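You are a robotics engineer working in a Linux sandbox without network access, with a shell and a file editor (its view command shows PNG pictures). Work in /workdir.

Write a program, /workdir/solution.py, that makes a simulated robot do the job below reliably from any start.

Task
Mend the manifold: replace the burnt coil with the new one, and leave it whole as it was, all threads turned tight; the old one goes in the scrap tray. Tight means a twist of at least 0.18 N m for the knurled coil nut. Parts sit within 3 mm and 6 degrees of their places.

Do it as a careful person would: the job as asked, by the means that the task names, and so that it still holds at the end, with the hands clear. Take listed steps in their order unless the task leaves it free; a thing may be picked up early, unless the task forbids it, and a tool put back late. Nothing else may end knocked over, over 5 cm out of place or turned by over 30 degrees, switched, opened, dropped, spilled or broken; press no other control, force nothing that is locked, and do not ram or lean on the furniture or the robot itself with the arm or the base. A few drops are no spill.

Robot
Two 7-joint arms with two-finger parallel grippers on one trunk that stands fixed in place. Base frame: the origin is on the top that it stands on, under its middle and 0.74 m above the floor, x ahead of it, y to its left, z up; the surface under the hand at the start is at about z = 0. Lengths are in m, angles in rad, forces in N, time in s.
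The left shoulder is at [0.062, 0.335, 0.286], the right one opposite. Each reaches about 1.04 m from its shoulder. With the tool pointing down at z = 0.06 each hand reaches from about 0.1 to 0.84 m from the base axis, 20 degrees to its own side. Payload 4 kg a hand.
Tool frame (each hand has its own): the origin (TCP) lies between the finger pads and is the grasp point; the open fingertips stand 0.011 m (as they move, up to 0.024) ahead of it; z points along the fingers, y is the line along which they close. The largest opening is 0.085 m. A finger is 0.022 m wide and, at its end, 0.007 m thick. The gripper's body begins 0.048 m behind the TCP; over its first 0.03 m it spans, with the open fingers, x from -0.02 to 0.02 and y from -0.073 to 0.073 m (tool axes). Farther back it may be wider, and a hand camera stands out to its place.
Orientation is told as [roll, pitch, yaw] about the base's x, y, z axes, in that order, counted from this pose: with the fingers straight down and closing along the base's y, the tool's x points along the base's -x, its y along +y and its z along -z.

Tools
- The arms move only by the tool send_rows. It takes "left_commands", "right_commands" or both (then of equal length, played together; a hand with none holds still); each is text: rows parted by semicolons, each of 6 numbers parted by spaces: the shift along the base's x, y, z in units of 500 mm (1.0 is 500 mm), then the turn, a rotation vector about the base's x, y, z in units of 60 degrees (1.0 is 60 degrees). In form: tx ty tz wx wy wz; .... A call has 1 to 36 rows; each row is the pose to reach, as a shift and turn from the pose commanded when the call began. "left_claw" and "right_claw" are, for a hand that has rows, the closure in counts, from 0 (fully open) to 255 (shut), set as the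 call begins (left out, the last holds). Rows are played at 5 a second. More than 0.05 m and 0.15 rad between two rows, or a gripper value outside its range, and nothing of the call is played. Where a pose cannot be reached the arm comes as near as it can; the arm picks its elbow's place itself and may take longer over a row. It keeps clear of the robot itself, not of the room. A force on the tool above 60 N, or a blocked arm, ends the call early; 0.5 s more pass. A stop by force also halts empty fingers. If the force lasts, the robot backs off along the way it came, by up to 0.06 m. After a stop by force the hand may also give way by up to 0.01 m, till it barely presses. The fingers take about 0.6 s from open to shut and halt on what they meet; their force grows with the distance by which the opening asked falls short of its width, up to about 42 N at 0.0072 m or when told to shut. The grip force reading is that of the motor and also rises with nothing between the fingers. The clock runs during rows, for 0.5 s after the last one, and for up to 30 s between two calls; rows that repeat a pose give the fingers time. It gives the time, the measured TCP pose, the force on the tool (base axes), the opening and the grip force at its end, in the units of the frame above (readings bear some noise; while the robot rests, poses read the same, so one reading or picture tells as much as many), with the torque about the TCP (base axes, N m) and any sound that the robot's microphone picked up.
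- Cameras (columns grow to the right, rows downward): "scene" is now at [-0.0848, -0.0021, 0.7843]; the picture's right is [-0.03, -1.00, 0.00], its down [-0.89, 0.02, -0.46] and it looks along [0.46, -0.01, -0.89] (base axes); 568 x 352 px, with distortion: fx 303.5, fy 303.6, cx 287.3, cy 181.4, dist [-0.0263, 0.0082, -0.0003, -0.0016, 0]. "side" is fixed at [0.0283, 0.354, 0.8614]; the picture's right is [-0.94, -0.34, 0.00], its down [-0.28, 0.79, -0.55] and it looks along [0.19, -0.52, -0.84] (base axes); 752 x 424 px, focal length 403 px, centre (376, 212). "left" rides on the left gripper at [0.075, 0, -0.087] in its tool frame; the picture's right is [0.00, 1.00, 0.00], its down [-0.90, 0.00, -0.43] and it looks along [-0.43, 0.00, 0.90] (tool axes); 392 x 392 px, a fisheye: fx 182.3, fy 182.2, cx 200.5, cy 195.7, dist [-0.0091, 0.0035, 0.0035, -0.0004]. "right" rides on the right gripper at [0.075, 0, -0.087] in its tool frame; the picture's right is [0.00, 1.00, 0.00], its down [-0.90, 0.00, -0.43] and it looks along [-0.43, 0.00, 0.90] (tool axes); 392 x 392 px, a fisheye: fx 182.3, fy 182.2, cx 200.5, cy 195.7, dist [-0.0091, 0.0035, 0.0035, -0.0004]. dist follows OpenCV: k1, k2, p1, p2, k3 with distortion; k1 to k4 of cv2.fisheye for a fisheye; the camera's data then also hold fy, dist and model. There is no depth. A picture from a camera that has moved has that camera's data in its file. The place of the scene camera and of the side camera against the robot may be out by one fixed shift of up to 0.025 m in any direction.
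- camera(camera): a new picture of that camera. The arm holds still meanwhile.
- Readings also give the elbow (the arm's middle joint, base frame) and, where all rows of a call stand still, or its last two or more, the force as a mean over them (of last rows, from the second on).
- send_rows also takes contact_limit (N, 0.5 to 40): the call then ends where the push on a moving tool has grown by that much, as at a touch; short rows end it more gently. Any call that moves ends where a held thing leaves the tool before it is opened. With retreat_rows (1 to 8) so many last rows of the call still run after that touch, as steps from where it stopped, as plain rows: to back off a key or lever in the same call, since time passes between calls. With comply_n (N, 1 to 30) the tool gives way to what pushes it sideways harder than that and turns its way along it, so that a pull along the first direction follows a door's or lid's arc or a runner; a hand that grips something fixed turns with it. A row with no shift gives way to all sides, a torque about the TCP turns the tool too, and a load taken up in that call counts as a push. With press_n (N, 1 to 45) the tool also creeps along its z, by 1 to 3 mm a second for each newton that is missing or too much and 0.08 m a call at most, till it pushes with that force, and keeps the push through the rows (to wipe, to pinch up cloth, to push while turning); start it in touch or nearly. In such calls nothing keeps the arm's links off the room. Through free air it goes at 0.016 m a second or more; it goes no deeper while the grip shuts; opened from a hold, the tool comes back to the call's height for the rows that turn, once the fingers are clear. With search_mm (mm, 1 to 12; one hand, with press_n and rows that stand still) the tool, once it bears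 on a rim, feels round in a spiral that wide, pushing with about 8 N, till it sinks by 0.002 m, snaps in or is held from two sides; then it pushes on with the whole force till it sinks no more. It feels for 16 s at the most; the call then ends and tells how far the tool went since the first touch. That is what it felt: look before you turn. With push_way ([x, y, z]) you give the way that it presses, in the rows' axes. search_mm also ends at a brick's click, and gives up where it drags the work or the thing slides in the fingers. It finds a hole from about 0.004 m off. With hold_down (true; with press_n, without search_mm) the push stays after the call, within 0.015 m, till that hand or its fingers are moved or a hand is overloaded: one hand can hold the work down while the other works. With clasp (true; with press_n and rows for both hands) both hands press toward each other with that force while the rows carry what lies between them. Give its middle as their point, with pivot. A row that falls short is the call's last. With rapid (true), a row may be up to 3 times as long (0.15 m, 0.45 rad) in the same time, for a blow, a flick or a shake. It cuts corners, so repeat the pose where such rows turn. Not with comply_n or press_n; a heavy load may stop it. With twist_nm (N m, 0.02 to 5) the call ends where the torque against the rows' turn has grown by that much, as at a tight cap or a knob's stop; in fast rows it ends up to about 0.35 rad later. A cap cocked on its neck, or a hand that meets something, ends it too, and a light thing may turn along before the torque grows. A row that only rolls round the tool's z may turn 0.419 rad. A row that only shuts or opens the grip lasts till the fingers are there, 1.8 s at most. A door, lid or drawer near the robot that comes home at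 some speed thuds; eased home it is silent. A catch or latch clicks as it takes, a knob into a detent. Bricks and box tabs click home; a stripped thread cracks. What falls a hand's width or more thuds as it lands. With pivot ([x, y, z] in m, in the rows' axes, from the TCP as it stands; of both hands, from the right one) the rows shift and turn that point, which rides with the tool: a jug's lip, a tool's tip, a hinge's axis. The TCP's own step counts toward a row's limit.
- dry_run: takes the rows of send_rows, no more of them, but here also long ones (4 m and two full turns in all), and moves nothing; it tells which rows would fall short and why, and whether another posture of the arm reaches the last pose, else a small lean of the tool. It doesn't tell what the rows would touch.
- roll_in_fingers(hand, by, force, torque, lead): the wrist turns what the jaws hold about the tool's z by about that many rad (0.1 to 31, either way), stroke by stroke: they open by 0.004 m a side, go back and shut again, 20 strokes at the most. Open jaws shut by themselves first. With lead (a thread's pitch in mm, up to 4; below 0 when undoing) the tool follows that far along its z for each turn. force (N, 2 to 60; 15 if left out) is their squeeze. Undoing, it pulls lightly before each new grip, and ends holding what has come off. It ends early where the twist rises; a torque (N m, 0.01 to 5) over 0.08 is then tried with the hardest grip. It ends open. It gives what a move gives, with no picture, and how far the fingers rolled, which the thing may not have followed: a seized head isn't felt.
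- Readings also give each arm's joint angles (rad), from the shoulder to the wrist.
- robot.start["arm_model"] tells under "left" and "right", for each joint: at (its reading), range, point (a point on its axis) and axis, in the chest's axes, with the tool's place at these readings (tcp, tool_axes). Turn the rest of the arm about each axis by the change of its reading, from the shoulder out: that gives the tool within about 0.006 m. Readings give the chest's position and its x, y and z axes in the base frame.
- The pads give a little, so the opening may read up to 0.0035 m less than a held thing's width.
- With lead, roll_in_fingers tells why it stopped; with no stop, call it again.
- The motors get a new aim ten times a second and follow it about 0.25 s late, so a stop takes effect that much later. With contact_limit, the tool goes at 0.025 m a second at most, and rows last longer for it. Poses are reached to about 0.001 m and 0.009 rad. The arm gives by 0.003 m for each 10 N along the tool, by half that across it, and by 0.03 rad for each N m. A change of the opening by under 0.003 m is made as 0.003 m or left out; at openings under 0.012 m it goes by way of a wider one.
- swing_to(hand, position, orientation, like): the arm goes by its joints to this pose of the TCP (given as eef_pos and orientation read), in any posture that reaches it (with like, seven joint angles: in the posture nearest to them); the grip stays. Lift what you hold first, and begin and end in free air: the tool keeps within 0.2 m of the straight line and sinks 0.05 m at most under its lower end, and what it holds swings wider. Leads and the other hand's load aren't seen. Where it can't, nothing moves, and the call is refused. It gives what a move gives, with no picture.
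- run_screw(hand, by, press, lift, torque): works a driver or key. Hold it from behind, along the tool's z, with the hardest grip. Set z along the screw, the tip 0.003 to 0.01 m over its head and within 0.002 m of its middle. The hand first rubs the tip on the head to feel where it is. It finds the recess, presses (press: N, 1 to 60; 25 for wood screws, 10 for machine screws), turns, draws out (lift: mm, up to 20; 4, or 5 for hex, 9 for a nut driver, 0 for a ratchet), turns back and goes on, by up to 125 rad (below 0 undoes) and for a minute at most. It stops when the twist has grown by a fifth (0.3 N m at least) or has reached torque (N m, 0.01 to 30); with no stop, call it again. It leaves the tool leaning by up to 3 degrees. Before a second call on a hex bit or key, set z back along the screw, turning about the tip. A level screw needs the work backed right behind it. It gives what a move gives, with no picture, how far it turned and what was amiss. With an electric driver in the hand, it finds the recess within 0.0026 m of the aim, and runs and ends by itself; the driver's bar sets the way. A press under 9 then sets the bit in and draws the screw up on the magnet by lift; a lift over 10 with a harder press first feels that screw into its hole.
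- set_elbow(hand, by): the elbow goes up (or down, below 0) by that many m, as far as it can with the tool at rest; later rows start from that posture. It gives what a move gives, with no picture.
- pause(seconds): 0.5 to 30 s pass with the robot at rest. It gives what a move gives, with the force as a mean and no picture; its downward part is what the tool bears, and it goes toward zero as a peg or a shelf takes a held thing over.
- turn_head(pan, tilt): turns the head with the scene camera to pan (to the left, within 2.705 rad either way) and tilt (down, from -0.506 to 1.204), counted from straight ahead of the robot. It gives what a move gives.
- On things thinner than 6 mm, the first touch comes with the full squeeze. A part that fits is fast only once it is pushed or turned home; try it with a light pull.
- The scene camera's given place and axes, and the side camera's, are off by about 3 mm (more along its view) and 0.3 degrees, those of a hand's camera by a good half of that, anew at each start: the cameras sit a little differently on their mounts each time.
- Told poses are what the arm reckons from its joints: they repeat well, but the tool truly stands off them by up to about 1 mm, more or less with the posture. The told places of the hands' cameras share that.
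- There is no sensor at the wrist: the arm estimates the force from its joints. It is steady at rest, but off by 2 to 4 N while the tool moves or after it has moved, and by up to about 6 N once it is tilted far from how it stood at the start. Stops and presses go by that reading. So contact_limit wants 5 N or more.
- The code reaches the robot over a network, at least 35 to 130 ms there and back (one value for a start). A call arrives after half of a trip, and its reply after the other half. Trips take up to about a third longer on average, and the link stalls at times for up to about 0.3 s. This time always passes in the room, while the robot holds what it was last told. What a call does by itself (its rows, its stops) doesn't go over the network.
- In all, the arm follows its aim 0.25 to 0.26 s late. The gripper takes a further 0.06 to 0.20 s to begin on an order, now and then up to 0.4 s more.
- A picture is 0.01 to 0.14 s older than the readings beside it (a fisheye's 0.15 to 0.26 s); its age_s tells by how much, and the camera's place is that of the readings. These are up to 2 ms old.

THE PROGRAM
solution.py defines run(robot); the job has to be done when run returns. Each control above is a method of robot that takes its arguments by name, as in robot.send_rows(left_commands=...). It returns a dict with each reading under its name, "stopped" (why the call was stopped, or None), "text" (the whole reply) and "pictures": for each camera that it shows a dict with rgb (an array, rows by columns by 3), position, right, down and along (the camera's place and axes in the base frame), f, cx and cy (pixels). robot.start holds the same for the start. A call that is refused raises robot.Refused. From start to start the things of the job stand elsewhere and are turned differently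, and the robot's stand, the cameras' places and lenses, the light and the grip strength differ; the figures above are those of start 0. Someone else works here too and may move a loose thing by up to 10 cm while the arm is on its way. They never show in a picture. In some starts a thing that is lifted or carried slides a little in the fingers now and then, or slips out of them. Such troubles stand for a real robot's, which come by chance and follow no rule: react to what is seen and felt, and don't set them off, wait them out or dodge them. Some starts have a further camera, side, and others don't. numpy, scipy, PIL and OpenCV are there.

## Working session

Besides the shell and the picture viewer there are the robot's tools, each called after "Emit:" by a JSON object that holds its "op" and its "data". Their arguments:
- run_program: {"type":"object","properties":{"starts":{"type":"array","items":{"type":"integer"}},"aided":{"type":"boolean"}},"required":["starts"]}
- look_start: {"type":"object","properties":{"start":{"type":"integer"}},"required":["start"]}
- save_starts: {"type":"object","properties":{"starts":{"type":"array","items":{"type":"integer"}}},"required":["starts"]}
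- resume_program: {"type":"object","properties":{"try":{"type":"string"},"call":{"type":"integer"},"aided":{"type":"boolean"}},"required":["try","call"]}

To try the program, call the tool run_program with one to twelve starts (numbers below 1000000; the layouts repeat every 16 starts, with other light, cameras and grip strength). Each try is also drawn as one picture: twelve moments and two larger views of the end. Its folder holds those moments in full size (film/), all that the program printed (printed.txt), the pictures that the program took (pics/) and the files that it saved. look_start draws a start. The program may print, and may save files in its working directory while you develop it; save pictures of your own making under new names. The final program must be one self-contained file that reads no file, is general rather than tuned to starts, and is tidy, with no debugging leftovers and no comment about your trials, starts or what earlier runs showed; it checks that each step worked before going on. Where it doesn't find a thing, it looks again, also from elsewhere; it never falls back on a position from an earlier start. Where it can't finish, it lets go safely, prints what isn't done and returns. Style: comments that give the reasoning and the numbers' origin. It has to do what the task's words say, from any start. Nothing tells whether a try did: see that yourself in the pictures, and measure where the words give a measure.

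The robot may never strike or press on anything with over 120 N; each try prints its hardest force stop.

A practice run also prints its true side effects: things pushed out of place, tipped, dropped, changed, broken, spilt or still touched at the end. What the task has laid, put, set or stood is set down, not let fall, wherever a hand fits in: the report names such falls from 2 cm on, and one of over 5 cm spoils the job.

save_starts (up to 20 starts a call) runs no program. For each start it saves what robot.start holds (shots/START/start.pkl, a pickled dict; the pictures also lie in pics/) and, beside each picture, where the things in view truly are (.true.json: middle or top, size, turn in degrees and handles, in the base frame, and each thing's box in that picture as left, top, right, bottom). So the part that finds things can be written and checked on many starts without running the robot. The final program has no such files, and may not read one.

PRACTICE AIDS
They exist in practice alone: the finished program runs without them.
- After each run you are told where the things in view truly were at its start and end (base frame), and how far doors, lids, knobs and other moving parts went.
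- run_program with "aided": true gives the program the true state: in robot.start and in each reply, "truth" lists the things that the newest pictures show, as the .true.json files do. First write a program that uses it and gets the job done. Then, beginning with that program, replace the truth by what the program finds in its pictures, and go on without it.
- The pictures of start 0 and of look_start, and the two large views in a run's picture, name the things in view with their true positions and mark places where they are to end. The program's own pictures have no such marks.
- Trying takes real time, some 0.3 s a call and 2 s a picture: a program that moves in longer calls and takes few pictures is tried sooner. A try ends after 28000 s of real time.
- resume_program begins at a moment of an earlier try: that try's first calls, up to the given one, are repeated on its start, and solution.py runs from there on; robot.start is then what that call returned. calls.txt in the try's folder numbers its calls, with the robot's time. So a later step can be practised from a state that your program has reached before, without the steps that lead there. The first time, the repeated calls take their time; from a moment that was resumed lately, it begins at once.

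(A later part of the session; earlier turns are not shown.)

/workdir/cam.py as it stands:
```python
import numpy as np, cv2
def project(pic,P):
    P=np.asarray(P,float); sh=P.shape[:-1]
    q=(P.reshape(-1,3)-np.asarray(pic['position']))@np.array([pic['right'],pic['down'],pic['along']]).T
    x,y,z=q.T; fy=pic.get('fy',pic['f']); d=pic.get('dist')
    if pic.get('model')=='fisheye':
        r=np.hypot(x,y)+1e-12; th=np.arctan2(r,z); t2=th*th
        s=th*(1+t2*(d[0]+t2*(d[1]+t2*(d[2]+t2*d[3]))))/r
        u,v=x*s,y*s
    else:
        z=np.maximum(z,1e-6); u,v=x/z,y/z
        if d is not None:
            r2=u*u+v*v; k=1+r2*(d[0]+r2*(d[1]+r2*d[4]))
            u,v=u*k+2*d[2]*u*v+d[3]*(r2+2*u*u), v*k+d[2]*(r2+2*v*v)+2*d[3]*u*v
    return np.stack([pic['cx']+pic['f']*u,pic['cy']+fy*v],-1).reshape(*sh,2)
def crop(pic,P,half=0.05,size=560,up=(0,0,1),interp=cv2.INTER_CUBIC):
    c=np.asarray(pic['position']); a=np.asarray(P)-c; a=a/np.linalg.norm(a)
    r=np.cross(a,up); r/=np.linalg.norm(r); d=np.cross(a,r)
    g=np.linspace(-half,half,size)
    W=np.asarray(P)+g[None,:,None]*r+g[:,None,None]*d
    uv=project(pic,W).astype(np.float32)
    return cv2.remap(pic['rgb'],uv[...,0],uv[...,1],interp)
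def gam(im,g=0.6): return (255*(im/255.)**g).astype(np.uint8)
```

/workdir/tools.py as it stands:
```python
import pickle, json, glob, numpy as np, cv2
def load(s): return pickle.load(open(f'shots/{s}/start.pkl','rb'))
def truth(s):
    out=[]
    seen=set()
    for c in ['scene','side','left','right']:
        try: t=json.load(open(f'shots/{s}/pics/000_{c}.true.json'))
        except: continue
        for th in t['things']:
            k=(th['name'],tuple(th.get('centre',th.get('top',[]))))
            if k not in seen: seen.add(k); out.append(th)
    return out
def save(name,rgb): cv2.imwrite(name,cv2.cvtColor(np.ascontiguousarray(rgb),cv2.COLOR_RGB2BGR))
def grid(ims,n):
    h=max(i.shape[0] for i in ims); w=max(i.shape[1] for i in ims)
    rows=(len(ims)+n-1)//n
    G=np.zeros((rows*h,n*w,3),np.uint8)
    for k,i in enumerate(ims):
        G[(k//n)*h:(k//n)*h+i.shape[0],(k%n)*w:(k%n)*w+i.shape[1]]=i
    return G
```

```bash
cd /workdir && cat src/c_vision.py && cat dev/vv.py
```

```text
# ---------------------------------------------------------------- seeing

# The table in 4 mm cells, as far as the arms work on it.
CELL = 0.004
GRID = np.stack(np.meshgrid(np.arange(-0.12, 0.64, CELL), np.arange(-0.85, 0.85, CELL), [0.0],
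                            indexing="ij"), -1)[:, :, 0]

# Colours as log ratios to the table around them, which takes out light and colour cast:
# mean and spread of brightness, red over green and blue over green.
PAINTS = {
    "table": ((0, 0, 0), (0.15, 0.025, 0.03)),
    "black": ((-1.5, 0.12, -0.08), (0.6, 0.11, 0.15)),
    "burnt": ((-1.65, 0.45, -0.24), (0.45, 0.17, 0.17)),
    "steel": ((-0.25, 0.14, -0.18), (0.45, 0.07, 0.11)),
    "white": ((0.05, 0.09, -0.015), (0.3, 0.035, 0.045)),
    "bore": ((-0.9, 0.15, -0.1), (0.65, 0.08, 0.1)),
    "green": ((-0.85, -0.52, -0.43), (0.4, 0.23, 0.16)),
    "blue": ((-0.85, -0.11, 0.4), (0.4, 0.18, 0.21)),
    "brass": ((-0.4, 0.27, -0.68), (0.45, 0.11, 0.27)),
    "grey": ((-0.04, 0.07, 0.06), (0.25, 0.03, 0.04)),
    "wall": ((-0.8, 0.11, 0), (0.7, 0.12, 0.22)),
    "red": ((-0.7, 1.0, -0.07), (0.5, 0.35, 0.09)),
}
SLOTS = 8  # edge directions told apart


def blur(image, sigma):
    return cv2.GaussianBlur(image, (0, 0), sigma)


def sample(image, pixels):
    pixels = pixels.astype(np.float32)
    return cv2.remap(image, pixels[..., 0], pixels[..., 1], cv2.INTER_LINEAR)


class View:
    """A picture with its camera, and the things known to stand in the way."""

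    def __init__(self, picture, screens=(), trim=np.zeros(6)):
        self.picture, self.screens = picture, list(screens)
        self.aim(trim)
        rgb = picture["rgb"].astype(np.float32)
        smooth = blur(rgb, 0.6)
        self.slopes = [cv2.Sobel(smooth, -1, *order, ksize=1) / 2 for order in ((1, 0), (0, 1))]
        self.tone = self.relative_tone(rgb)
        self.evidence = self.weigh()

    def aim(self, trim):
        """Place the camera; `trim` is its shift and turn on its mount, in its own axes."""
        axes = np.column_stack([self.picture[key] for key in ("right", "down", "along")])
        self.eye, self.axes = self.picture["position"] + axes @ trim[:3], axes @ rot(trim[3:])

    def project(self, points):
        """Pixels by the fisheye model. Its centre counts from a pixel's corner, arrays from the middle."""
        camera = self.picture
        x, y, z = np.moveaxis((points - self.eye) @ self.axes, -1, 0)
        off = np.hypot(x, y) + 1e-12
        angle = np.arctan2(off, z)
        scale = angle * np.polyval([*camera["dist"][3::-1], 1], angle ** 2) / off
        return np.stack([camera["cx"] + camera["f"] * x * scale,
                         camera["cy"] + camera["fy"] * y * scale], -1) - 0.5

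    def sees(self, points, screens=()):
        radius = len(self.picture["rgb"]) / 2  # of the round picture, whose rim is dark
        clear = norm(self.project(points) - radius, axis=-1) < radius - 10
        for shape, at in [*self.screens, *screens]:
            clear &= shape.cast(at, self.eye, points)[0] > 1
        return clear

    def relative_tone(self, rgb):
        """Colours against the table's, which is the commonest bright one in front of the robot."""
        r, g, b = np.moveaxis(np.log(rgb + 10), -1, 0)
        tone = np.dstack([(r + g + b) / 3, r - g, b - g])
        smooth = blur(tone, 1.5)
        near = GRID[(abs(GRID[..., 0] - 0.15) < 0.17) & (norm((GRID - self.eye)[..., :2], axis=-1) < 0.5)]
        seen = sample(smooth, self.project(near)[:, None])[:, 0]
        seen = seen[seen[:, 0] > np.log(70)]
        steps = np.linspace(-0.5, 0.5, 101)
        counts = blur(np.histogram2d(seen[:, 1], seen[:, 2], [steps, steps])[0], 1.5)
        hue = steps[list(np.unravel_index(counts.argmax(), counts.shape))] + 0.005
        table = ((norm(smooth[..., 1:] - hue, axis=-1) < 0.05) & (smooth[..., 0] > np.log(60))).astype(float)
        weight = blur(table, 15)
        light = blur(table * tone[..., 0], 15) + 0.02 * np.median(seen[:, 0] if len(seen) else 5)
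        return (tone - np.dstack([light / (weight + 0.02), *(np.full_like(light, h) for h in hue)])).astype(np.float32)

    def weigh(self):
        """Per pixel: how much it speaks for an edge of each direction, and for each paint."""
        layers = []
        size = norm(np.stack(self.slopes), axis=(0, -1))
        for angle in np.arange(SLOTS) * np.pi / SLOTS:
            across = norm(self.slopes[0] * np.cos(angle) + self.slopes[1] * np.sin(angle), axis=-1)
            strength = np.maximum(2 * across ** 2 - size ** 2, 0)  # nil beyond 45 degrees off
            layers.append(1.5 * strength / (strength + 15 ** 2) - 0.4)
        # Any colour may turn up on a thing (glare, blur) or in the background.
        stray = 0.3
        density = [np.exp(-0.5 * (((self.tone - mean) / spread) ** 2).sum(-1)) / (15.7 * np.prod(spread))
                   for mean, spread in PAINTS.values()]
        background = 0.5 * density[0] + 0.5 * np.mean(density, 0) + stray
        layers += [np.clip(np.log((d + stray) / background) / 2, -1, 1) for d in density]
        return np.stack(layers, -1).astype(np.float32)

    def edges(self, shape, at, screens=()):
        """The shape's visible edge points: places, pixels, normals and lengths in the picture."""
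        sight = placed(inv(at), self.eye) - shape.points
        keep = np.prod([(sight * face).sum(1) for face in shape.faces], 0) <= 0
        points, steps = placed(at, shape.points[keep]), shape.steps[keep] @ at[:3, :3].T
        keep = (shape.cast(at, self.eye, points)[0] > 0.998) & self.sees(points, screens)
        points, steps = points[keep], steps[keep]
        pixels = self.project(points)
        along = (self.project(points + steps / 10) - pixels) * 10
        lengths = norm(along, axis=1) + 1e-9
        return points, pixels, along[:, ::-1] * [-1, 1] / lengths[:, None], lengths

    def marks(self, shape, at, screens=()):
        """What the shape would show at this pose: pixels, their evidence layers and weights."""
        _, pixels, normals, lengths = self.edges(shape, at, screens)
        slots = np.rint(np.arctan2(normals[:, 1], normals[:, 0]) / np.pi * SLOTS).astype(int) % SLOTS
        # Paint is sampled by a square net of rays over the shape.
        corners = placed(at, shape.corners)
        ahead = corners.mean(0) - self.eye
        right = np.cross(self.axes[:, 1], ahead)
        frame = np.array([v / norm(v) for v in (right, np.cross(ahead, right), ahead)])
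        flat = (corners - self.eye) @ frame.T
        flat = flat[:, :2] / flat[:, 2:]
        mesh = np.sqrt(np.prod(np.ptp(flat, axis=0)) / 300)
        u, v = np.meshgrid(*(np.arange(f.min() + mesh / 2, f.max(), mesh) for f in flat.T))
        rays = np.column_stack([u.ravel(), v.ravel(), np.ones(u.size)]) @ frame
        way, solid = shape.cast(at, self.eye, self.eye + rays)
        hit = np.isfinite(way)
        points = self.eye + rays[hit] * way[hit, None]
        keep = self.sees(points, screens)
        paints = np.array([SLOTS + list(PAINTS).index(p) for p in shape.paints])[solid[hit][keep]]
        area = (mesh * self.picture["f"]) ** 2
        return (np.vstack([pixels, self.project(points[keep])]), np.r_[slots, paints],
                np.r_[lengths, np.full(len(paints), area / 4)])


def score(shape, at, views, screens=()):
    """The evidence for a pose, in all and per unit of what should show (-1 to 1)."""
    total, weight = 0.0, 1e-6
    for view in views:
        pixels, layers, weights = view.marks(shape, at, screens)
        u, v = np.rint(pixels).astype(int).T
        total += weights @ view.evidence[v, u, layers]
        weight += weights.sum()
    return total, total / weight


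def search(shape, poses, shifts, views, screens=(), keep=6):
    """Try every pose at every shift; return the best ones that differ from each other."""
    middle = poses[0][:3, 3]
    totals = np.zeros((len(poses), len(shifts)))
    for view in views:
        # Over so short a way a shift just slides the picture.
        spread = blur(view.evidence, 0.8)
        height, width, depth = spread.shape
        slide = np.rint(view.project(middle + shifts) - view.project(middle)).astype(int)
        slides, which = np.unique(slide @ [depth, depth * width], return_inverse=True)
        for total, at in zip(totals, poses):
            pixels, layers, weights = view.marks(shape, at, screens)
            cells = np.rint(pixels).astype(int) @ [depth, depth * width] + layers
            total += (weights @ spread.take(cells[:, None] + slides, mode="clip"))[which]
    found = []
    for k in np.argsort(-totals.max(1)):
        at = shifted(poses[k], shifts[totals[k].argmax()])
        if all(apart(at, other)[1] > 0.6 for other in found):
            found.append(at)
        if len(found) == keep:
            break
    return found


def patches(views, paint, size, height, where):
    """The places at that height that show most of a paint, `size` apart, best first."""
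    points = GRID + Z * height
    layer = SLOTS + list(PAINTS).index(paint)
    total = sum(sample(view.evidence[..., layer], view.project(points)).clip(0) * view.sees(points)
                for view in views)
    total = blur(total * where, size / 6 / CELL)
    peaks = (total == ndimage.maximum_filter(total, int(size / CELL))) & (total > 0.02)
    return points[peaks][np.argsort(-total[peaks])]


def disc(radius):
    return cv2.getStructuringElement(cv2.MORPH_ELLIPSE, (2 * int(radius / CELL) + 1,) * 2)


def bare_table(view):
    """The cells seen to be bare: smooth stretches that are mostly of the table's colour."""
    tone = blur(sample(view.tone, view.project(GRID)), 1.0)
    hue = norm(tone[..., 1:], axis=-1)
    rough = norm(np.gradient(tone, axis=(0, 1)), axis=(0, -1))
    smooth = (rough < 0.03) & (hue < 0.13) & (tone[..., 0] > -0.8) & view.sees(GRID)
    stretches, count = ndimage.label(cv2.morphologyEx(np.uint8(smooth), cv2.MORPH_OPEN, disc(0.012)))
    share = ndimage.mean(hue < 0.07, stretches, np.arange(count + 1))
    return (share > 0.3)[stretches] & (stretches > 0)


def nearest_edges(view, pixels, normals, reach):
    """Offset along each normal to the likeliest edge in the picture, and that edge's strength."""
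    offsets = np.linspace(-2.5, 2.5, 21) * reach
    line = pixels[:, None] + offsets[:, None] * normals[:, None]
    slope = norm(sum(sample(s, line) * n[:, None, None] for s, n in zip(view.slopes, normals.T)), axis=-1)
    before, here, after = slope[:, :-2], slope[:, 1:-1], slope[:, 2:]
    merit = here * (here >= before) * (here > after) * np.exp(-(offsets[1:-1] / reach) ** 2 / 4.5)
    best = np.arange(len(line)), merit.argmax(1)
    bend = np.minimum(before - 2 * here + after, -1e-6)
    peak = offsets[1:-1] + np.clip((before - after) / bend / 2, -1, 1) * reach / 4
    return peak[best], np.where(merit[best] > 0, here[best], 0)


def fit(shape, at, views, freedom, screens=(), trim=None, reaches=(3, 2.5, 2, 1.5, 1.2, 1, 1, 1)):
    """Pull the shape's edges onto those in the pictures (robust Gauss-Newton).

    `freedom` is the expected error of the pose: shift along and turn about the base's axes.
    Given `trim`, the mounting of the views' camera is solved for too, in place.
    """
    # A hand camera sits within about 1.5 mm and 0.2 degrees of where it is told to be.
    mounting = np.repeat([1.5 * MM, 0.003], 3) * (trim is not None)
    stiffness = 1 / np.maximum(np.r_[freedom, mounting], 1e-7) ** 2
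    change = np.r_[np.zeros(6), np.zeros(6) if trim is None else trim]
    for reach in reaches:
        normal, pull = np.diag(stiffness), -stiffness * change
        for view in views:
            points, pixels, normals, lengths = view.edges(shape, at, screens)
            if not len(points):
                continue
            offsets, strengths = nearest_edges(view, pixels, normals, reach)
            rate = np.column_stack([((view.project(points + 1e-6 * axis) - pixels) * normals).sum(1) / 1e-6
                                    for axis in (X, Y, Z)])
            jacobian = np.hstack([rate, np.cross(points - at[:3, 3], rate), -rate @ view.axes,
                                  -np.cross(points - view.eye, rate) @ view.axes])
            weights = lengths / 2 * strengths ** 2 / (strengths ** 2 + 15 ** 2) / (1 + (offsets / reach) ** 2) ** 2
            normal += jacobian.T @ (weights[:, None] * jacobian)
            pull += jacobian.T @ (weights * offsets)
        step = np.linalg.solve(normal, pull)
        change += step
        at = turned(shifted(at, step[:3]), step[3:6])
        if trim is not None:
            trim[:] = change[6:]
            for view in views:
                view.aim(trim)
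    return at


import sys,pickle,glob,time,os
sys.path.insert(0,'/workdir')
for f in ('a_head','b_models','c_vision'): exec(compile(open(f'/workdir/src/{f}.py').read(),f,'exec'))
from cam import crop,gam
from tools import save,grid
def shots(r): return pickle.load(open(r+'/shots.pkl','rb'))
def toolpose(x):
    h=x['cam']; r=x['read']; return pose(r[h+'_eef_pos'],Rotation.from_euler('xyz',r[h+'_orientation']).as_matrix()@TOOL_DOWN)
def mkview(x,trim=np.zeros(6)):
    sc=[(Shape(hand_solids(x['read'][x['cam']+'_grip_width']),0.02),toolpose(x))] if x['cam'] in('left','right') else []
    return View(x['pic'],sc,trim)
def tr(x,name,near=None):
    c=[t for t in x['truth'] if t['name']==name]
    if near is not None: c.sort(key=lambda t:norm(np.array(t['centre'])-near))
    return c[0] if c else None
OFF={'manifold base':(0,0,-0.052),'scrap tray':(0,0,-0.015),'new coil':(0,0.002,0),'burnt coil':(0,0.002,0),'drain elbow':(0,-0.007,0),'knurled coil nut':(0,0,0)}
SH={'manifold base':MANIFOLD,'scrap tray':TRAY,'new coil':COIL_SHAPE,'burnt coil':BURNT_SHAPE,'drain elbow':ELBOW_SHAPE,'knurled coil nut':NUT_SHAPE}
def tpose(t): return pose(t['centre'],rot(Z*np.radians(t['yaw'])))@pose(OFF[t['name']])
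def draw(view,items,centre,half,size=300,label=None,g=0.75):
    a=centre-view.eye; dist=norm(a); a=a/dist; r=np.cross(view.axes[:,1],a); r/=norm(r); d=np.cross(a,r)
    gg=np.linspace(-half,half,size); W=centre+gg[None,:,None]*r+gg[:,None,None]*d; uv=view.project(W).astype(np.float32)
    im=gam(cv2.remap(view.picture['rgb'],uv[...,0],uv[...,1],cv2.INTER_CUBIC),g).copy()
    for k,(sh,at) in enumerate(items):
        q=view.edges(sh,at)[0]-view.eye; s=dist/(q@a)
        for u in (np.c_[q@r*s,q@d*s]/half+1)/2*(size-1): cv2.circle(im,(int(round(u[0])),int(round(u[1]))),1 if size>250 else 0,[(255,0,255),(0,255,255),(255,255,0)][k%3],-1)
    if label: cv2.putText(im,label,(2,12),0,0.4,(255,255,255),2); cv2.putText(im,label,(2,12),0,0.4,(0,0,0),1)
    return im
LEVEL=np.array([5e-3,5e-3,0,0,0,0.1])
import tools,re as _re
def laytruth(r):
    n=int(_re.search(r'start(\d+)',r).group(1))%16; out={}
    for s in [int(d) for d in os.listdir('shots') if d.isdigit() and int(d)%16==n]:
        for t in tools.truth(s):
            if 'centre' in t: out.setdefault(t['name'],t)
    if 'scrap tray' not in out:
        for q in glob.glob('runs/01[689]_*'):
            if int(_re.search(r'start(\d+)',q).group(1))%16==n:
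                for x in shots(q):
                    for t in x['truth'] or []:
                        if t['name']=='scrap tray': out.setdefault(t['name'],t)
    return out
def lattice(r,step,zs=(0,)):
    g=np.arange(-r,r+1e-9,step); return np.array([(x,y,z) for x in g for y in g for z in zs])
```

```bash
cd /workdir && cat dev/lib2.py && cat dev/p14.py
```

```text
import numpy as np, cv2, pickle, time
from scipy.spatial.transform import Rotation as Rot
UP=np.array([0,0,1.]); TOOL_DOWN=np.diag([-1.,1.,-1.])
def rot(v): return Rot.from_rotvec(v).as_matrix()
def rotvec(R): return Rot.from_matrix(R).as_rotvec()
def wrap(a): return (a+np.pi)%(2*np.pi)-np.pi
def unit(a): return np.array([np.cos(a),np.sin(a),0.])
def tool(yaw,lean=(0,0,0)): return rot(lean)@rot(UP*yaw)@TOOL_DOWN
def split(R):
    ax=np.cross(-UP,R[:,2]); s=np.linalg.norm(ax)
    lean=ax/max(s,1e-9)*np.arctan2(s,-R[2,2])
    F=rot(-lean)@R@TOOL_DOWN
    return np.arctan2(F[1,0],F[0,0]),lean
def extra(d):
    skip=('clock','left_','right_','chest','head pan','left joints','right joints')
    return ' | '.join(l for l in d['text'].split('\n') if not l.startswith(skip))
class World:
    def __init__(s,robot):
        s.robot=robot; s.last=dict(robot.start); s.shots=[]; s.log=[]; s.T={}; s.n=0
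        if 'left_eef_pos' not in s.last: s.call('pause',seconds=0.5)
        s.seen(robot.start)
        s.arm={h:Arm(s,h) for h in('left','right')}
    def seen(s,d):
        for t in d.get('truth') or []:
            if 'centre' in t: s.T[t['name']]=t
    def call(s,name,**kw):
        d=getattr(s.robot,name)(**kw); s.n+=1
        if name!='dry_run':
            s.last.update(d); s.seen(d)
            s.log.append(dict(n=s.n,call=name,kw={k:v for k,v in kw.items() if 'commands' not in k},**{k:v for k,v in d.items() if k!='pictures'}))
        return d
    def cam(s,c,tag=''):
        d=s.call('camera',camera=c); p=d['pictures'][c]
        s.shots.append(dict(tag=tag,cam=c,pic=p,n=s.n,truth=d.get('truth'),read={k:v for k,v in s.last.items() if k not in('pictures','truth','arm_model')}))
        return p
    def dump(s):
        pickle.dump(s.shots,open('shots.pkl','wb')); pickle.dump(s.log,open('log.pkl','wb'))
class Arm:
    def __init__(s,w,side):
        s.w=w; s.side=side; s.sign=1 if side=='left' else -1; s.base=np.array([0.06,0.33*s.sign,0]); s.aim=(s.p,s.R)
    def get(s,k): return s.w.last[s.side+'_'+k]
    @property
    def p(s): return np.array(s.get('eef_pos'))
    @property
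    def R(s): return Rot.from_euler('xyz',s.get('orientation')).as_matrix()@TOOL_DOWN
    def polar(s,p): d=np.asarray(p)[:2]-s.base[:2]; return np.hypot(*d),np.arctan2(d[1],d[0])
    def at(s,r,az,z): return s.base+r*unit(az)+z*UP
    def rel(s,p,R): return (split(R)[0]-s.polar(p-0.3095*R[:,2])[1])%(2*np.pi)
    def like(s,p,R):
        w=p-0.3095*R[:,2]; r,az=s.polar(w); a,c=0.4208,0.3143; dz=w[2]-0.286; rel=s.rel(p,R)
        q4=np.arccos(np.clip((r*r+dz*dz-a*a-c*c)/(2*a*c),-1,1)); q2=np.arctan2(r,dz)-np.arctan2(c*np.sin(q4),a+c*np.cos(q4))
        return [float(x) for x in(-s.sign*az,q2,0,q4,0,np.pi-q2-q4,s.sign*(np.pi-rel))]
    def swing(s,p,R):
        d=s.w.call('swing_to',hand=s.side,position=[float(x) for x in p],orientation=[float(x) for x in Rot.from_matrix(R@TOOL_DOWN).as_euler('xyz')],like=s.like(p,R))
        s.aim=(p,R); return d
    def text(s,poses,p0,R0):
        rows=[]; prev=np.zeros(3)
        for p,R in poses:
            v=rotvec(R@R0.T); n=np.linalg.norm(v)
            if n>1e-6:
                alt=v*(1-2*np.pi/n)
                if np.linalg.norm(alt-prev)<np.linalg.norm(v-prev): v=alt
            prev=v; rows.append(' '.join('%.6f'%x for x in np.r_[(p-p0)/0.5,v/np.radians(60)]))
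        return {s.side+'_commands':'; '.join(rows)}
    def path(s,stops,step=0.04,turn=0.13):
        out=[]; p0,R0=s.aim
        for p1,R1 in stops:
            (y0,l0),(y1,l1)=split(R0),split(R1)
            az0,az1=(s.polar(p-0.3095*R[:,2])[1] for p,R in((p0,R0),(p1,R1)))
            dy=s.rel(p1,R1)-s.rel(p0,R0)+az1-az0
            if abs(wrap(dy))<0.2: dy=wrap(dy)
            n=int(np.ceil(max(np.linalg.norm(p1-p0)/step,np.hypot(dy,np.linalg.norm(l1-l0))/turn,1)))
            out+=[(p0+(p1-p0)*t,tool(y0+dy*t,l0+(l1-l0)*t)) for t in np.arange(1,n+1)/n]
            p0,R0=p1,R1
        return out
    def play(s,poses,**kw):
        for k in range(0,len(poses),36):
            part=poses[k:k+36]
            d=s.w.call('send_rows',**s.text(part,*s.aim),**kw)
            if d['stopped'] or 'out of reach' in d['text']:
                v=part[-1][0]-s.aim[0]
                if 'lies on the row' in d['text'] and np.linalg.norm(rotvec(part[-1][1]@s.aim[1].T))<1e-3: s.aim=(s.aim[0]+v*((s.p-s.aim[0])@v)/(v@v),s.aim[1])
                else: s.aim=(s.p,s.R)
                break
            s.aim=(s.p,s.R) if 'press_n' in kw or 'comply_n' in kw else part[-1]
        return d
    def go(s,*stops,step=0.04,turn=0.13,**kw): return s.play(s.path(stops,step,turn),**kw)
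    def dry(s,*stops):
        try: return s.w.call('dry_run',**s.text(s.path(stops,0.5,0.8),*s.aim))['text']
        except s.w.robot.Refused as e: return 'refused '+str(e)
    def can(s,*stops): return 'every row' in s.dry(*stops)
    def grip(s,w,hold=2): return s.play([s.aim]*hold,**{s.side+'_claw':int(round(np.clip((0.085-w)/0.085*255,0,255)))})
    def rep(s,tag=''):
        g=s.get
        print(tag,s.side[0],'#%d'%s.w.n,'t',s.w.last['clock'],'p',g('eef_pos'),'o',g('orientation'),'F',g('contact_force'),'T',g('torque'),'w',g('grip_width'),'q',np.round(g('joint angles'),2).tolist(),extra(s.w.last))
def project(pic,P):
    P=np.asarray(P,float); sh=P.shape[:-1]
    q=(P.reshape(-1,3)-np.asarray(pic['position']))@np.array([pic['right'],pic['down'],pic['along']]).T
    x,y,z=q.T; fy=pic.get('fy',pic['f']); d=pic.get('dist')
    if pic.get('model')=='fisheye':
        r=np.hypot(x,y)+1e-12; th=np.arctan2(r,z); t2=th*th
        s=th*(1+t2*(d[0]+t2*(d[1]+t2*(d[2]+t2*d[3]))))/r
        u,v=x*s,y*s
    else:
        z=np.maximum(z,1e-6); u,v=x/z,y/z
        if d is not None:
            r2=u*u+v*v; k=1+r2*(d[0]+r2*(d[1]+r2*d[4]))
            u,v=u*k+2*d[2]*u*v+d[3]*(r2+2*u*u), v*k+d[2]*(r2+2*v*v)+2*d[3]*u*v
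    return np.stack([pic['cx']+pic['f']*u,pic['cy']+fy*v],-1).reshape(*sh,2)
CELL=0.004
G=np.stack(np.meshgrid(np.arange(0.5,-0.12,-CELL),np.arange(0.75,-0.85,-CELL),[0.],indexing='ij'),-1)[:,:,0]
def bare(pic):
    uv=project(pic,G).astype(np.float32)
    im=cv2.GaussianBlur(cv2.remap(pic['rgb'],uv[...,0],uv[...,1],cv2.INTER_LINEAR).astype(np.float32),(0,0),1.0)
    L=np.log(im+8); lum=L.mean(-1); ch=L-lum[...,None]
    core=(G[...,0]>0)&(G[...,0]<0.35)&(np.abs(G[...,1])<0.4)&(lum>np.log(60))
    g=np.hypot(cv2.Sobel(lum,-1,1,0),cv2.Sobel(lum,-1,0,1))/8
    ref=np.median(ch[core&(g<0.01)],0)
    m=(np.linalg.norm(ch-ref,axis=-1)<0.07)&(g<0.03)&(lum>np.log(50))
    return cv2.morphologyEx(m.astype(np.uint8),cv2.MORPH_OPEN,cv2.getStructuringElement(cv2.MORPH_ELLIPSE,(15,15)))
class Fail(Exception): pass
OUT=[]
def say(*a): OUT.append(' '.join(str(x) for x in a))
def rep(a,tag):
    g=a.get
    say(tag,a.side[0],'#%d'%a.w.n,'t',a.w.last['clock'],'p',g('eef_pos'),'o',g('orientation'),'F',g('contact_force'),'T',g('torque'),'w',g('grip_width'),extra(a.w.last))
class Job:
    def __init__(s,robot):
        s.w=World(robot); s.L,s.R=s.w.arm['left'],s.w.arm['right']; s.used=[]
    def tr(s,name,near=None):
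        c=[t for t in s.w.last.get('truth') or [] if t['name']==name]
        if near is not None: c=sorted(c,key=lambda t:np.linalg.norm(np.array(t['centre'])[:2]-near[:2]))[:1]; c=[t for t in c if np.linalg.norm(np.array(t['centre'])[:2]-near[:2])<0.12]
        if not c and near is None: c=[s.w.T[name]]
        if not c: raise Fail('no '+name)
        return np.array(c[0]['centre']),np.radians(c[0]['yaw']),c[0]['tilt']
    def stem(s):
        c,y,_=s.tr('manifold base'); p=c-0.0418*unit(y); p[2]=0; return p,y+np.pi/2
    def park(s,a):
        if abs(a.polar(a.p)[1]-a.sign*1.6)<0.1: return
        a.go((np.r_[a.p[:2],max(a.p[2],0.3)],a.R)); s.ready(a)
        az=a.sign*1.6; a.swing(a.at(0.48,az,0.42),tool(az+np.pi))
    def ready(s,a):
        az=-a.sign*0.9; a.swing(a.at(0.38,az,0.42),tool(az+np.pi))
    def use(s,a):
        o=s.L if a is s.R else s.R
        s.park(o)
        if abs(a.polar(a.p)[1]-a.sign*1.6)<0.1: s.ready(a)
    def chk(s,d,tag):
        if d['stopped'] or 'out of reach' in d['text']: say('!!',tag,extra(d)); raise Fail(tag+' '+extra(d))
    def travel(s,a,p,R):
        H=0.19; st=[]
        if a.p[2]<H-0.02: z=a.R[:,2]; st.append((a.p+z*(H-a.p[2])/z[2],a.R))
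        if p[2]<H: z=R[:,2]; st.append((p+z*(H-p[2])/z[2],R))
        return st+[(p,R)]
    def goto(s,a,p,R): s.chk(a.go(*s.travel(a,p,R)),'goto')
    def fine(s,a,p,R):
        if np.linalg.norm(a.p-p)>0.0012 or np.linalg.norm(rotvec(a.R@R.T))>0.012:
            say('rebase',(a.p-p).round(4)); a.aim=(a.p,a.R); s.chk(a.go((p,R)),'fine')
    def spot(s,arms,near,yaws):
        ok=s.room>0.045
        for a in arms: r=np.linalg.norm(G-a.base,axis=-1); ok&=(r>0.28)&(r<0.66)
        for a in (s.L,s.R): ok&=np.linalg.norm(G-a.base,axis=-1)>0.17
        ok&=(np.linalg.norm(G,axis=-1)>0.17)&(G[...,0]<0.30)&(G[...,0]>0.06)
        c,y,_=s.tr('manifold base'); c[2]=0
        ok&=np.hypot(np.maximum(np.abs((G-c)@unit(y))-0.055,0),(G-c)@unit(y+np.pi/2))>0.11
        for u in s.used: ok&=np.linalg.norm(G-u,axis=-1)>0.08
        P=G[ok]; 
        if not len(P): raise Fail('no spot')
        p=P[np.argmin(np.linalg.norm(P-near,axis=1))]; s.used.append(p); say('spot',p.round(3),len(P)); return p
    def pick(s,a,p,R,pre,width,tag,lift=0.04):
        a.grip(pre,1)
        s.goto(a,p-0.045*R[:,2],R); s.w.cam(a.side,tag+' before')
        s.chk(a.go((p-0.015*R[:,2],R),step=0.02),tag); s.fine(a,p-0.015*R[:,2],R)
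        s.chk(a.go((p,R),contact_limit=10),tag+' down'); s.fine(a,p,R)
        s.w.cam(a.side,tag+' open')
        a.grip(0,3); rep(a,tag+' gripped'); s.w.cam(a.side,tag+' gripped')
        if abs(a.get('grip_width')-width)>0.003: raise Fail(tag+' width')
        g=(a.p,a.R)
        s.chk(a.go((p+UP*lift,R),step=0.008),tag+' lift'); rep(a,tag+' lifted'); s.w.cam(a.side,tag+' lifted')
        return g
    def put(s,a,p,R,opening,tag):
        s.goto(a,p+UP*0.035,R); s.w.cam(a.side,tag+' carried')
        s.chk(a.go((p+UP*0.008,R),step=0.02),tag)
        d=a.go((p-UP*0.01,R),step=0.002,contact_limit=6); rep(a,tag+' touch')
        g=(a.p,a.R)
        a.grip(opening,3); a.go((a.p-0.045*a.R[:,2],a.R),step=0.02); s.w.cam(a.side,tag+' put')
        return g
    def yaw_at(s,a,p,yaws):
        for y in yaws:
            if 0.35<a.rel(p,tool(y))<5.9 and a.can(*s.travel(a,p,tool(y))): return y
        raise Fail('no yaw')
    def sweep(s,a,p):
        y0=split(a.R)[0]; r0=a.rel(a.p,a.R); out=[]
        for sg,lim in((-1,r0-0.45),(1,5.85-r0)):
            ys=y0+sg*np.arange(0.2,lim,0.2)
            if not len(ys): out.append(y0); continue
            t=s.w.call('dry_run',**a.text([(p,tool(y)) for y in ys],*a.aim))['text']
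            n=len(ys)
            if 'every' not in t:
                import re; n=int(re.search(r'row (\d+)',t).group(1))-3
            out.append(ys[n-1] if n>0 else y0)
        say('sweep',np.round(out,2)); return out
    def turn(s,a,p0,y0,p1,y1,rate=0.28,**kw):
        n=max(1,int(np.ceil(abs(y1-y0)/rate)))
        return a.play([(p0+(p1-p0)*t,tool(y0+(y1-y0)*t)) for t in np.arange(1,n+1)/n],**kw)
    def run(s):
        w=s.w; L,Rr=s.L,s.R
        for a in(L,Rr): a.go((np.r_[a.p[:2],0.42],a.R))
        for a in(L,Rr): az=a.sign*1.6; a.swing(a.at(0.48,az,0.42),tool(az+np.pi))
        w.call('turn_head',pan=0.0,tilt=1.15); pics=[w.cam('scene','survey'),w.cam('right','survey')]
        L.grip(0,1); L.swing(np.array([0.28,0,0.42]),tool(np.pi)); pics.append(w.cam('left','survey'))
        s.room=cv2.distanceTransform(bare(pics[0])|bare(pics[2]),cv2.DIST_L2,5)*CELL
        a=L; st,psi=s.stem(); tray=np.array(w.T['scrap tray']['centre']) if 'scrap tray' in w.T else None
        yw=s.yaw_at(a,st+UP*0.083,[psi,psi+np.pi]); Rw=tool(yw); say('yaw',yw-psi)
        a.grip(0.04,1)
        for dy in (np.pi/2,np.pi,0) if yw==psi else (-np.pi/2,np.pi/4,0):
            if a.can(*s.travel(a,st+UP*0.17,tool(yw+dy))): s.goto(a,st+UP*0.17,tool(yw+dy)); w.cam('left','calib')
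        # elbow
        st,psi=s.stem()
        s.pick(a,st+UP*0.118,Rw,0.04,0.0158,'elbow',0.025)
        pe=s.spot([a],st,0); ye=s.yaw_at(a,pe+UP*0.025,[yw,yw+np.pi/2,yw-np.pi/2,yw+np.pi])
        ge=s.put(a,pe+UP*0.0246,tool(ye),0.04,'elbow')
        # nut
        st,psi=s.stem(); p=st+UP*0.1025
        s.goto(a,p+UP*0.045,Rw); w.cam('left','nut before'); s.chk(a.go((p,Rw),contact_limit=10),'nut down'); s.fine(a,p,Rw)
        lo,hi=s.sweep(a,p); y=split(a.R)[0]; tot=0
        while True:
            s.chk(s.turn(a,p,y,p,lo),'back'); s.fine(a,p,tool(lo)); a.grip(0,2); rep(a,'nut grip')
            p1=p+UP*(hi-lo)/2/np.pi*0.00125
            s.chk(s.turn(a,p,lo,p1,hi),'undo'); tot+=hi-lo; p=p1; y=hi; rep(a,'undone %.2f'%(tot/2/np.pi))
            if tot>6.7*2*np.pi: break
            a.grip(0.036,2)
        w.cam('left','nut gripped')
        s.chk(a.go((a.aim[0]+UP*0.035,a.aim[1]),step=0.004,contact_limit=8),'nut lift'); rep(a,'nut lifted'); w.cam('left','nut lifted')
        pn=s.spot([a],st,0); yn=s.yaw_at(a,pn+UP*0.025,[yw,yw+np.pi/2,yw-np.pi/2,yw+np.pi])
        gn=s.put(a,pn+UP*0.0247,tool(yn),0.045,'nut')
        # burnt coil
        st,psi=s.stem()
        s.pick(a,st+UP*0.083,Rw,0.05,0.0333,'burnt',0.075)
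        tray=s.tr('scrap tray')[0]; tray[2]=0
        if a.polar(tray)[0]<0.7:
            yt=s.yaw_at(a,tray+UP*0.045,[yw,yw+np.pi/2,yw-np.pi/2,yw+np.pi]); s.put(a,tray+UP*0.045,tool(yt),0.045,'burnt')
        else:
            pr=s.spot([L,Rr],st,0); yt=s.yaw_at(a,pr+UP*0.041,[yw,yw+np.pi/2,yw-np.pi/2,yw+np.pi]); s.put(a,pr+UP*0.041,tool(yt),0.05,'burnt relay')
            s.use(Rr); Rr.grip(0.05,1); s.goto(Rr,pr+UP*0.2,tool(Rr.polar(pr)[1]+np.pi)); w.cam('right','burnt look'); c,cy,_=s.tr('burnt coil',pr); c=c+0.002*unit(cy+np.pi/2); c[2]=0.041
            yr=s.yaw_at(Rr,c,[cy+np.pi/2,cy-np.pi/2]); s.pick(Rr,c,tool(yr),0.05,0.0333,'burnt2')
            tray=s.tr('scrap tray')[0]; tray[2]=0; r,az=Rr.polar(tray); t=Rr.at(max(r,0.255),az,0.045)
            Rr.go((Rr.p+UP*0.15,Rr.R)); Rr.swing(Rr.at(0.3,0.5,0.35),tool(0.5+np.pi)); Rr.swing(Rr.at(0.27,az,0.3),tool(az+np.pi)); w.cam('right','tray look')
            s.put(Rr,t,tool(az+np.pi),0.045,'burnt2'); Rr.go((Rr.p+UP*0.25,Rr.R)); Rr.swing(Rr.at(0.48,-1.6,0.42),tool(-1.6+np.pi)); s.used.pop()
        # new coil
        c,cy,tilt=s.tr('new coil')
        if tilt>3 or not 0.25<a.polar(c)[0]<0.7:
            b=Rr if L.polar(c)[0]<0.25 else L
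            s.use(b); b.grip(0.07,1)
            def plan():
                for lean in (0,10,20,30):
                    for k in (1,3):
                        for j in ((0,4,2,6,1,3,5,7) if lean else [0]):
                            R=tool(cy+k*np.pi/2,unit(cy+k*np.pi/2+j*np.pi/4)*np.radians(lean)); g=c-0.0235*R[:,2]
                            if 0.3<b.rel(g,R)<6 and b.can(*s.travel(b,g,R)): return g,R
                raise Fail('no grasp')
            g,R=plan(); s.goto(b,g-0.1*R[:,2],R); w.cam(b.side,'coil look'); c2,cy,tilt=s.tr('new coil')
            if np.linalg.norm(c2-c)>0.002: say('MOVED coil',c,c2); c=c2; g,R=plan()
            s.pick(b,g,R,0.065,0.0333,'fetch')
            pr=s.spot([L,b],st,0); lean=split(R)[1]; y0=split(R)[0]
            dy=wrap(psi-np.pi/2-cy); best=None
            for dd in (dy,dy+np.pi,dy+np.pi/2,dy-np.pi/2):
                R2=rot(UP*dd)@R
                if 0.3<b.rel(pr,R2)<6 and b.can(*s.travel(b,pr+UP*0.0175-0.0235*R2[:,2],R2)): break
            s.put(b,pr+UP*0.0175-0.0235*R2[:,2],R2,0.06,'fetch')
            b.go((b.p+UP*0.1,b.R)); s.use(a); s.goto(a,pr+UP*0.2,Rw); w.cam('left','coil look2')
            c,cy,tilt=s.tr('new coil')
        else:
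            s.goto(a,np.r_[c[:2],0.2],Rw); w.cam('left','coil look2'); c2,cy,tilt=s.tr('new coil')
            if np.linalg.norm(c2-c)>0.002: say('MOVED coil',c,c2); c=c2
        g=c+0.002*unit(cy+np.pi/2)+UP*0.0235; yc=cy+np.pi/2+(yw-psi if abs(wrap(yw-psi))>1 else 0)
        s.pick(a,g,tool(yc),0.055,0.0333,'coil')
        st,psi=s.stem(); s.insert(a,st+UP*0.083,Rw,0.044,'coil',8); a.grip(0.05,3); a.go((a.p+UP*0.07,a.R),step=0.02); w.cam('left','coil on')
        # nut on
        s.goto(a,gn[0]+UP*0.1,gn[1]); w.cam('left','nut look'); c,_,tilt=s.tr('knurled coil nut',gn[0])
        if np.linalg.norm((c-gn[0])[:2])>0.002: say('MOVED nut',gn[0],c,tilt); gn=(np.r_[c[:2],0.0247],gn[1])
        s.pick(a,gn[0]+UP*0.0005,gn[1],0.045,0.0256,'nut2')
        st,psi=s.stem(); p=st+UP*0.111
        s.insert(a,p,Rw,0.012,'nut',5); p=a.aim[0]
        lo,hi=s.sweep(a,p); y=split(a.R)[0]; tot=0
        for k in range(20):
            d=s.turn(a,p,y,p,lo,rate=0.14,press_n=4,twist_nm=0.3) if k==0 else s.turn(a,p,y,p-UP*(y-lo)/2/np.pi*0.00125,lo,rate=0.2,twist_nm=0.3)
            ye_=y-(y-split(a.R)[0]+0.1)%(2*np.pi)+0.1; tot+=y-ye_; rep(a,'done up %.2f'%(tot/2/np.pi)); p=np.r_[p[:2],max(a.p[2],0.1025)]
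            if d['stopped']: break
            a.grip(0.036,2); s.chk(s.turn(a,p,lo,p,hi),'back'); s.fine(a,p,tool(hi)); a.grip(0,2); y=hi
        a.grip(0.04,3); a.go((a.p+UP*0.05,a.R),step=0.02); w.cam('left','nut on')
        # elbow on
        s.goto(a,ge[0]+UP*0.1,ge[1]); w.cam('left','elbow look'); c,ey,tilt=s.tr('drain elbow',ge[0]); c=c-0.007*unit(ey+np.pi/2)
        if np.linalg.norm((c-ge[0])[:2])>0.002: say('MOVED elbow',ge[0],c,tilt); ge=(np.r_[c[:2],0.0246],tool(ey+np.pi/2+yw-psi))
        s.pick(a,ge[0]+UP*0.0005,ge[1],0.04,0.0158,'elbow2')
        st,psi=s.stem(); s.insert(a,st+UP*0.118,Rw,0.0115,'elbow',18); a.grip(0.04,3); a.go((a.p+UP*0.05,a.R),step=0.02); w.cam('left','end')
        a.go((a.p+UP*0.12,a.R))
    def insert(s,a,p,R,depth,tag,force):
        s.goto(a,p+UP*(depth+0.015),R); s.w.cam(a.side,tag+' over')
        s.chk(a.go((p+UP*(depth+0.004),R)),tag); s.fine(a,p+UP*(depth+0.004),R); s.w.cam(a.side,tag+' close')
        d=a.go((p-UP*0.006,R),step=0.002,contact_limit=max(force,6)); rep(a,tag+' in, left %.4f'%(a.p[2]-p[2]))
        for k in range(3):
            if a.p[2]-p[2]<0.003: break
            d=a.play([a.aim]*3,press_n=max(force,8),search_mm=3); rep(a,tag+' search, left %.4f'%(a.p[2]-p[2]))
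        s.w.cam(a.side,tag+' seated')
        if a.p[2]-p[2]>0.003: raise Fail(tag+' not in')
def run(robot):
    j=Job(robot)
    try: j.run()
    except Fail as e:
        print('FAIL',e)
        for c in('left','right','scene'): j.w.cam(c,'fail')
    finally:
        j.w.dump(); open('out.txt','w').write('\n'.join(OUT)); print('\n'.join(l[:150] for l in OUT if 'MOVED' in l))
```

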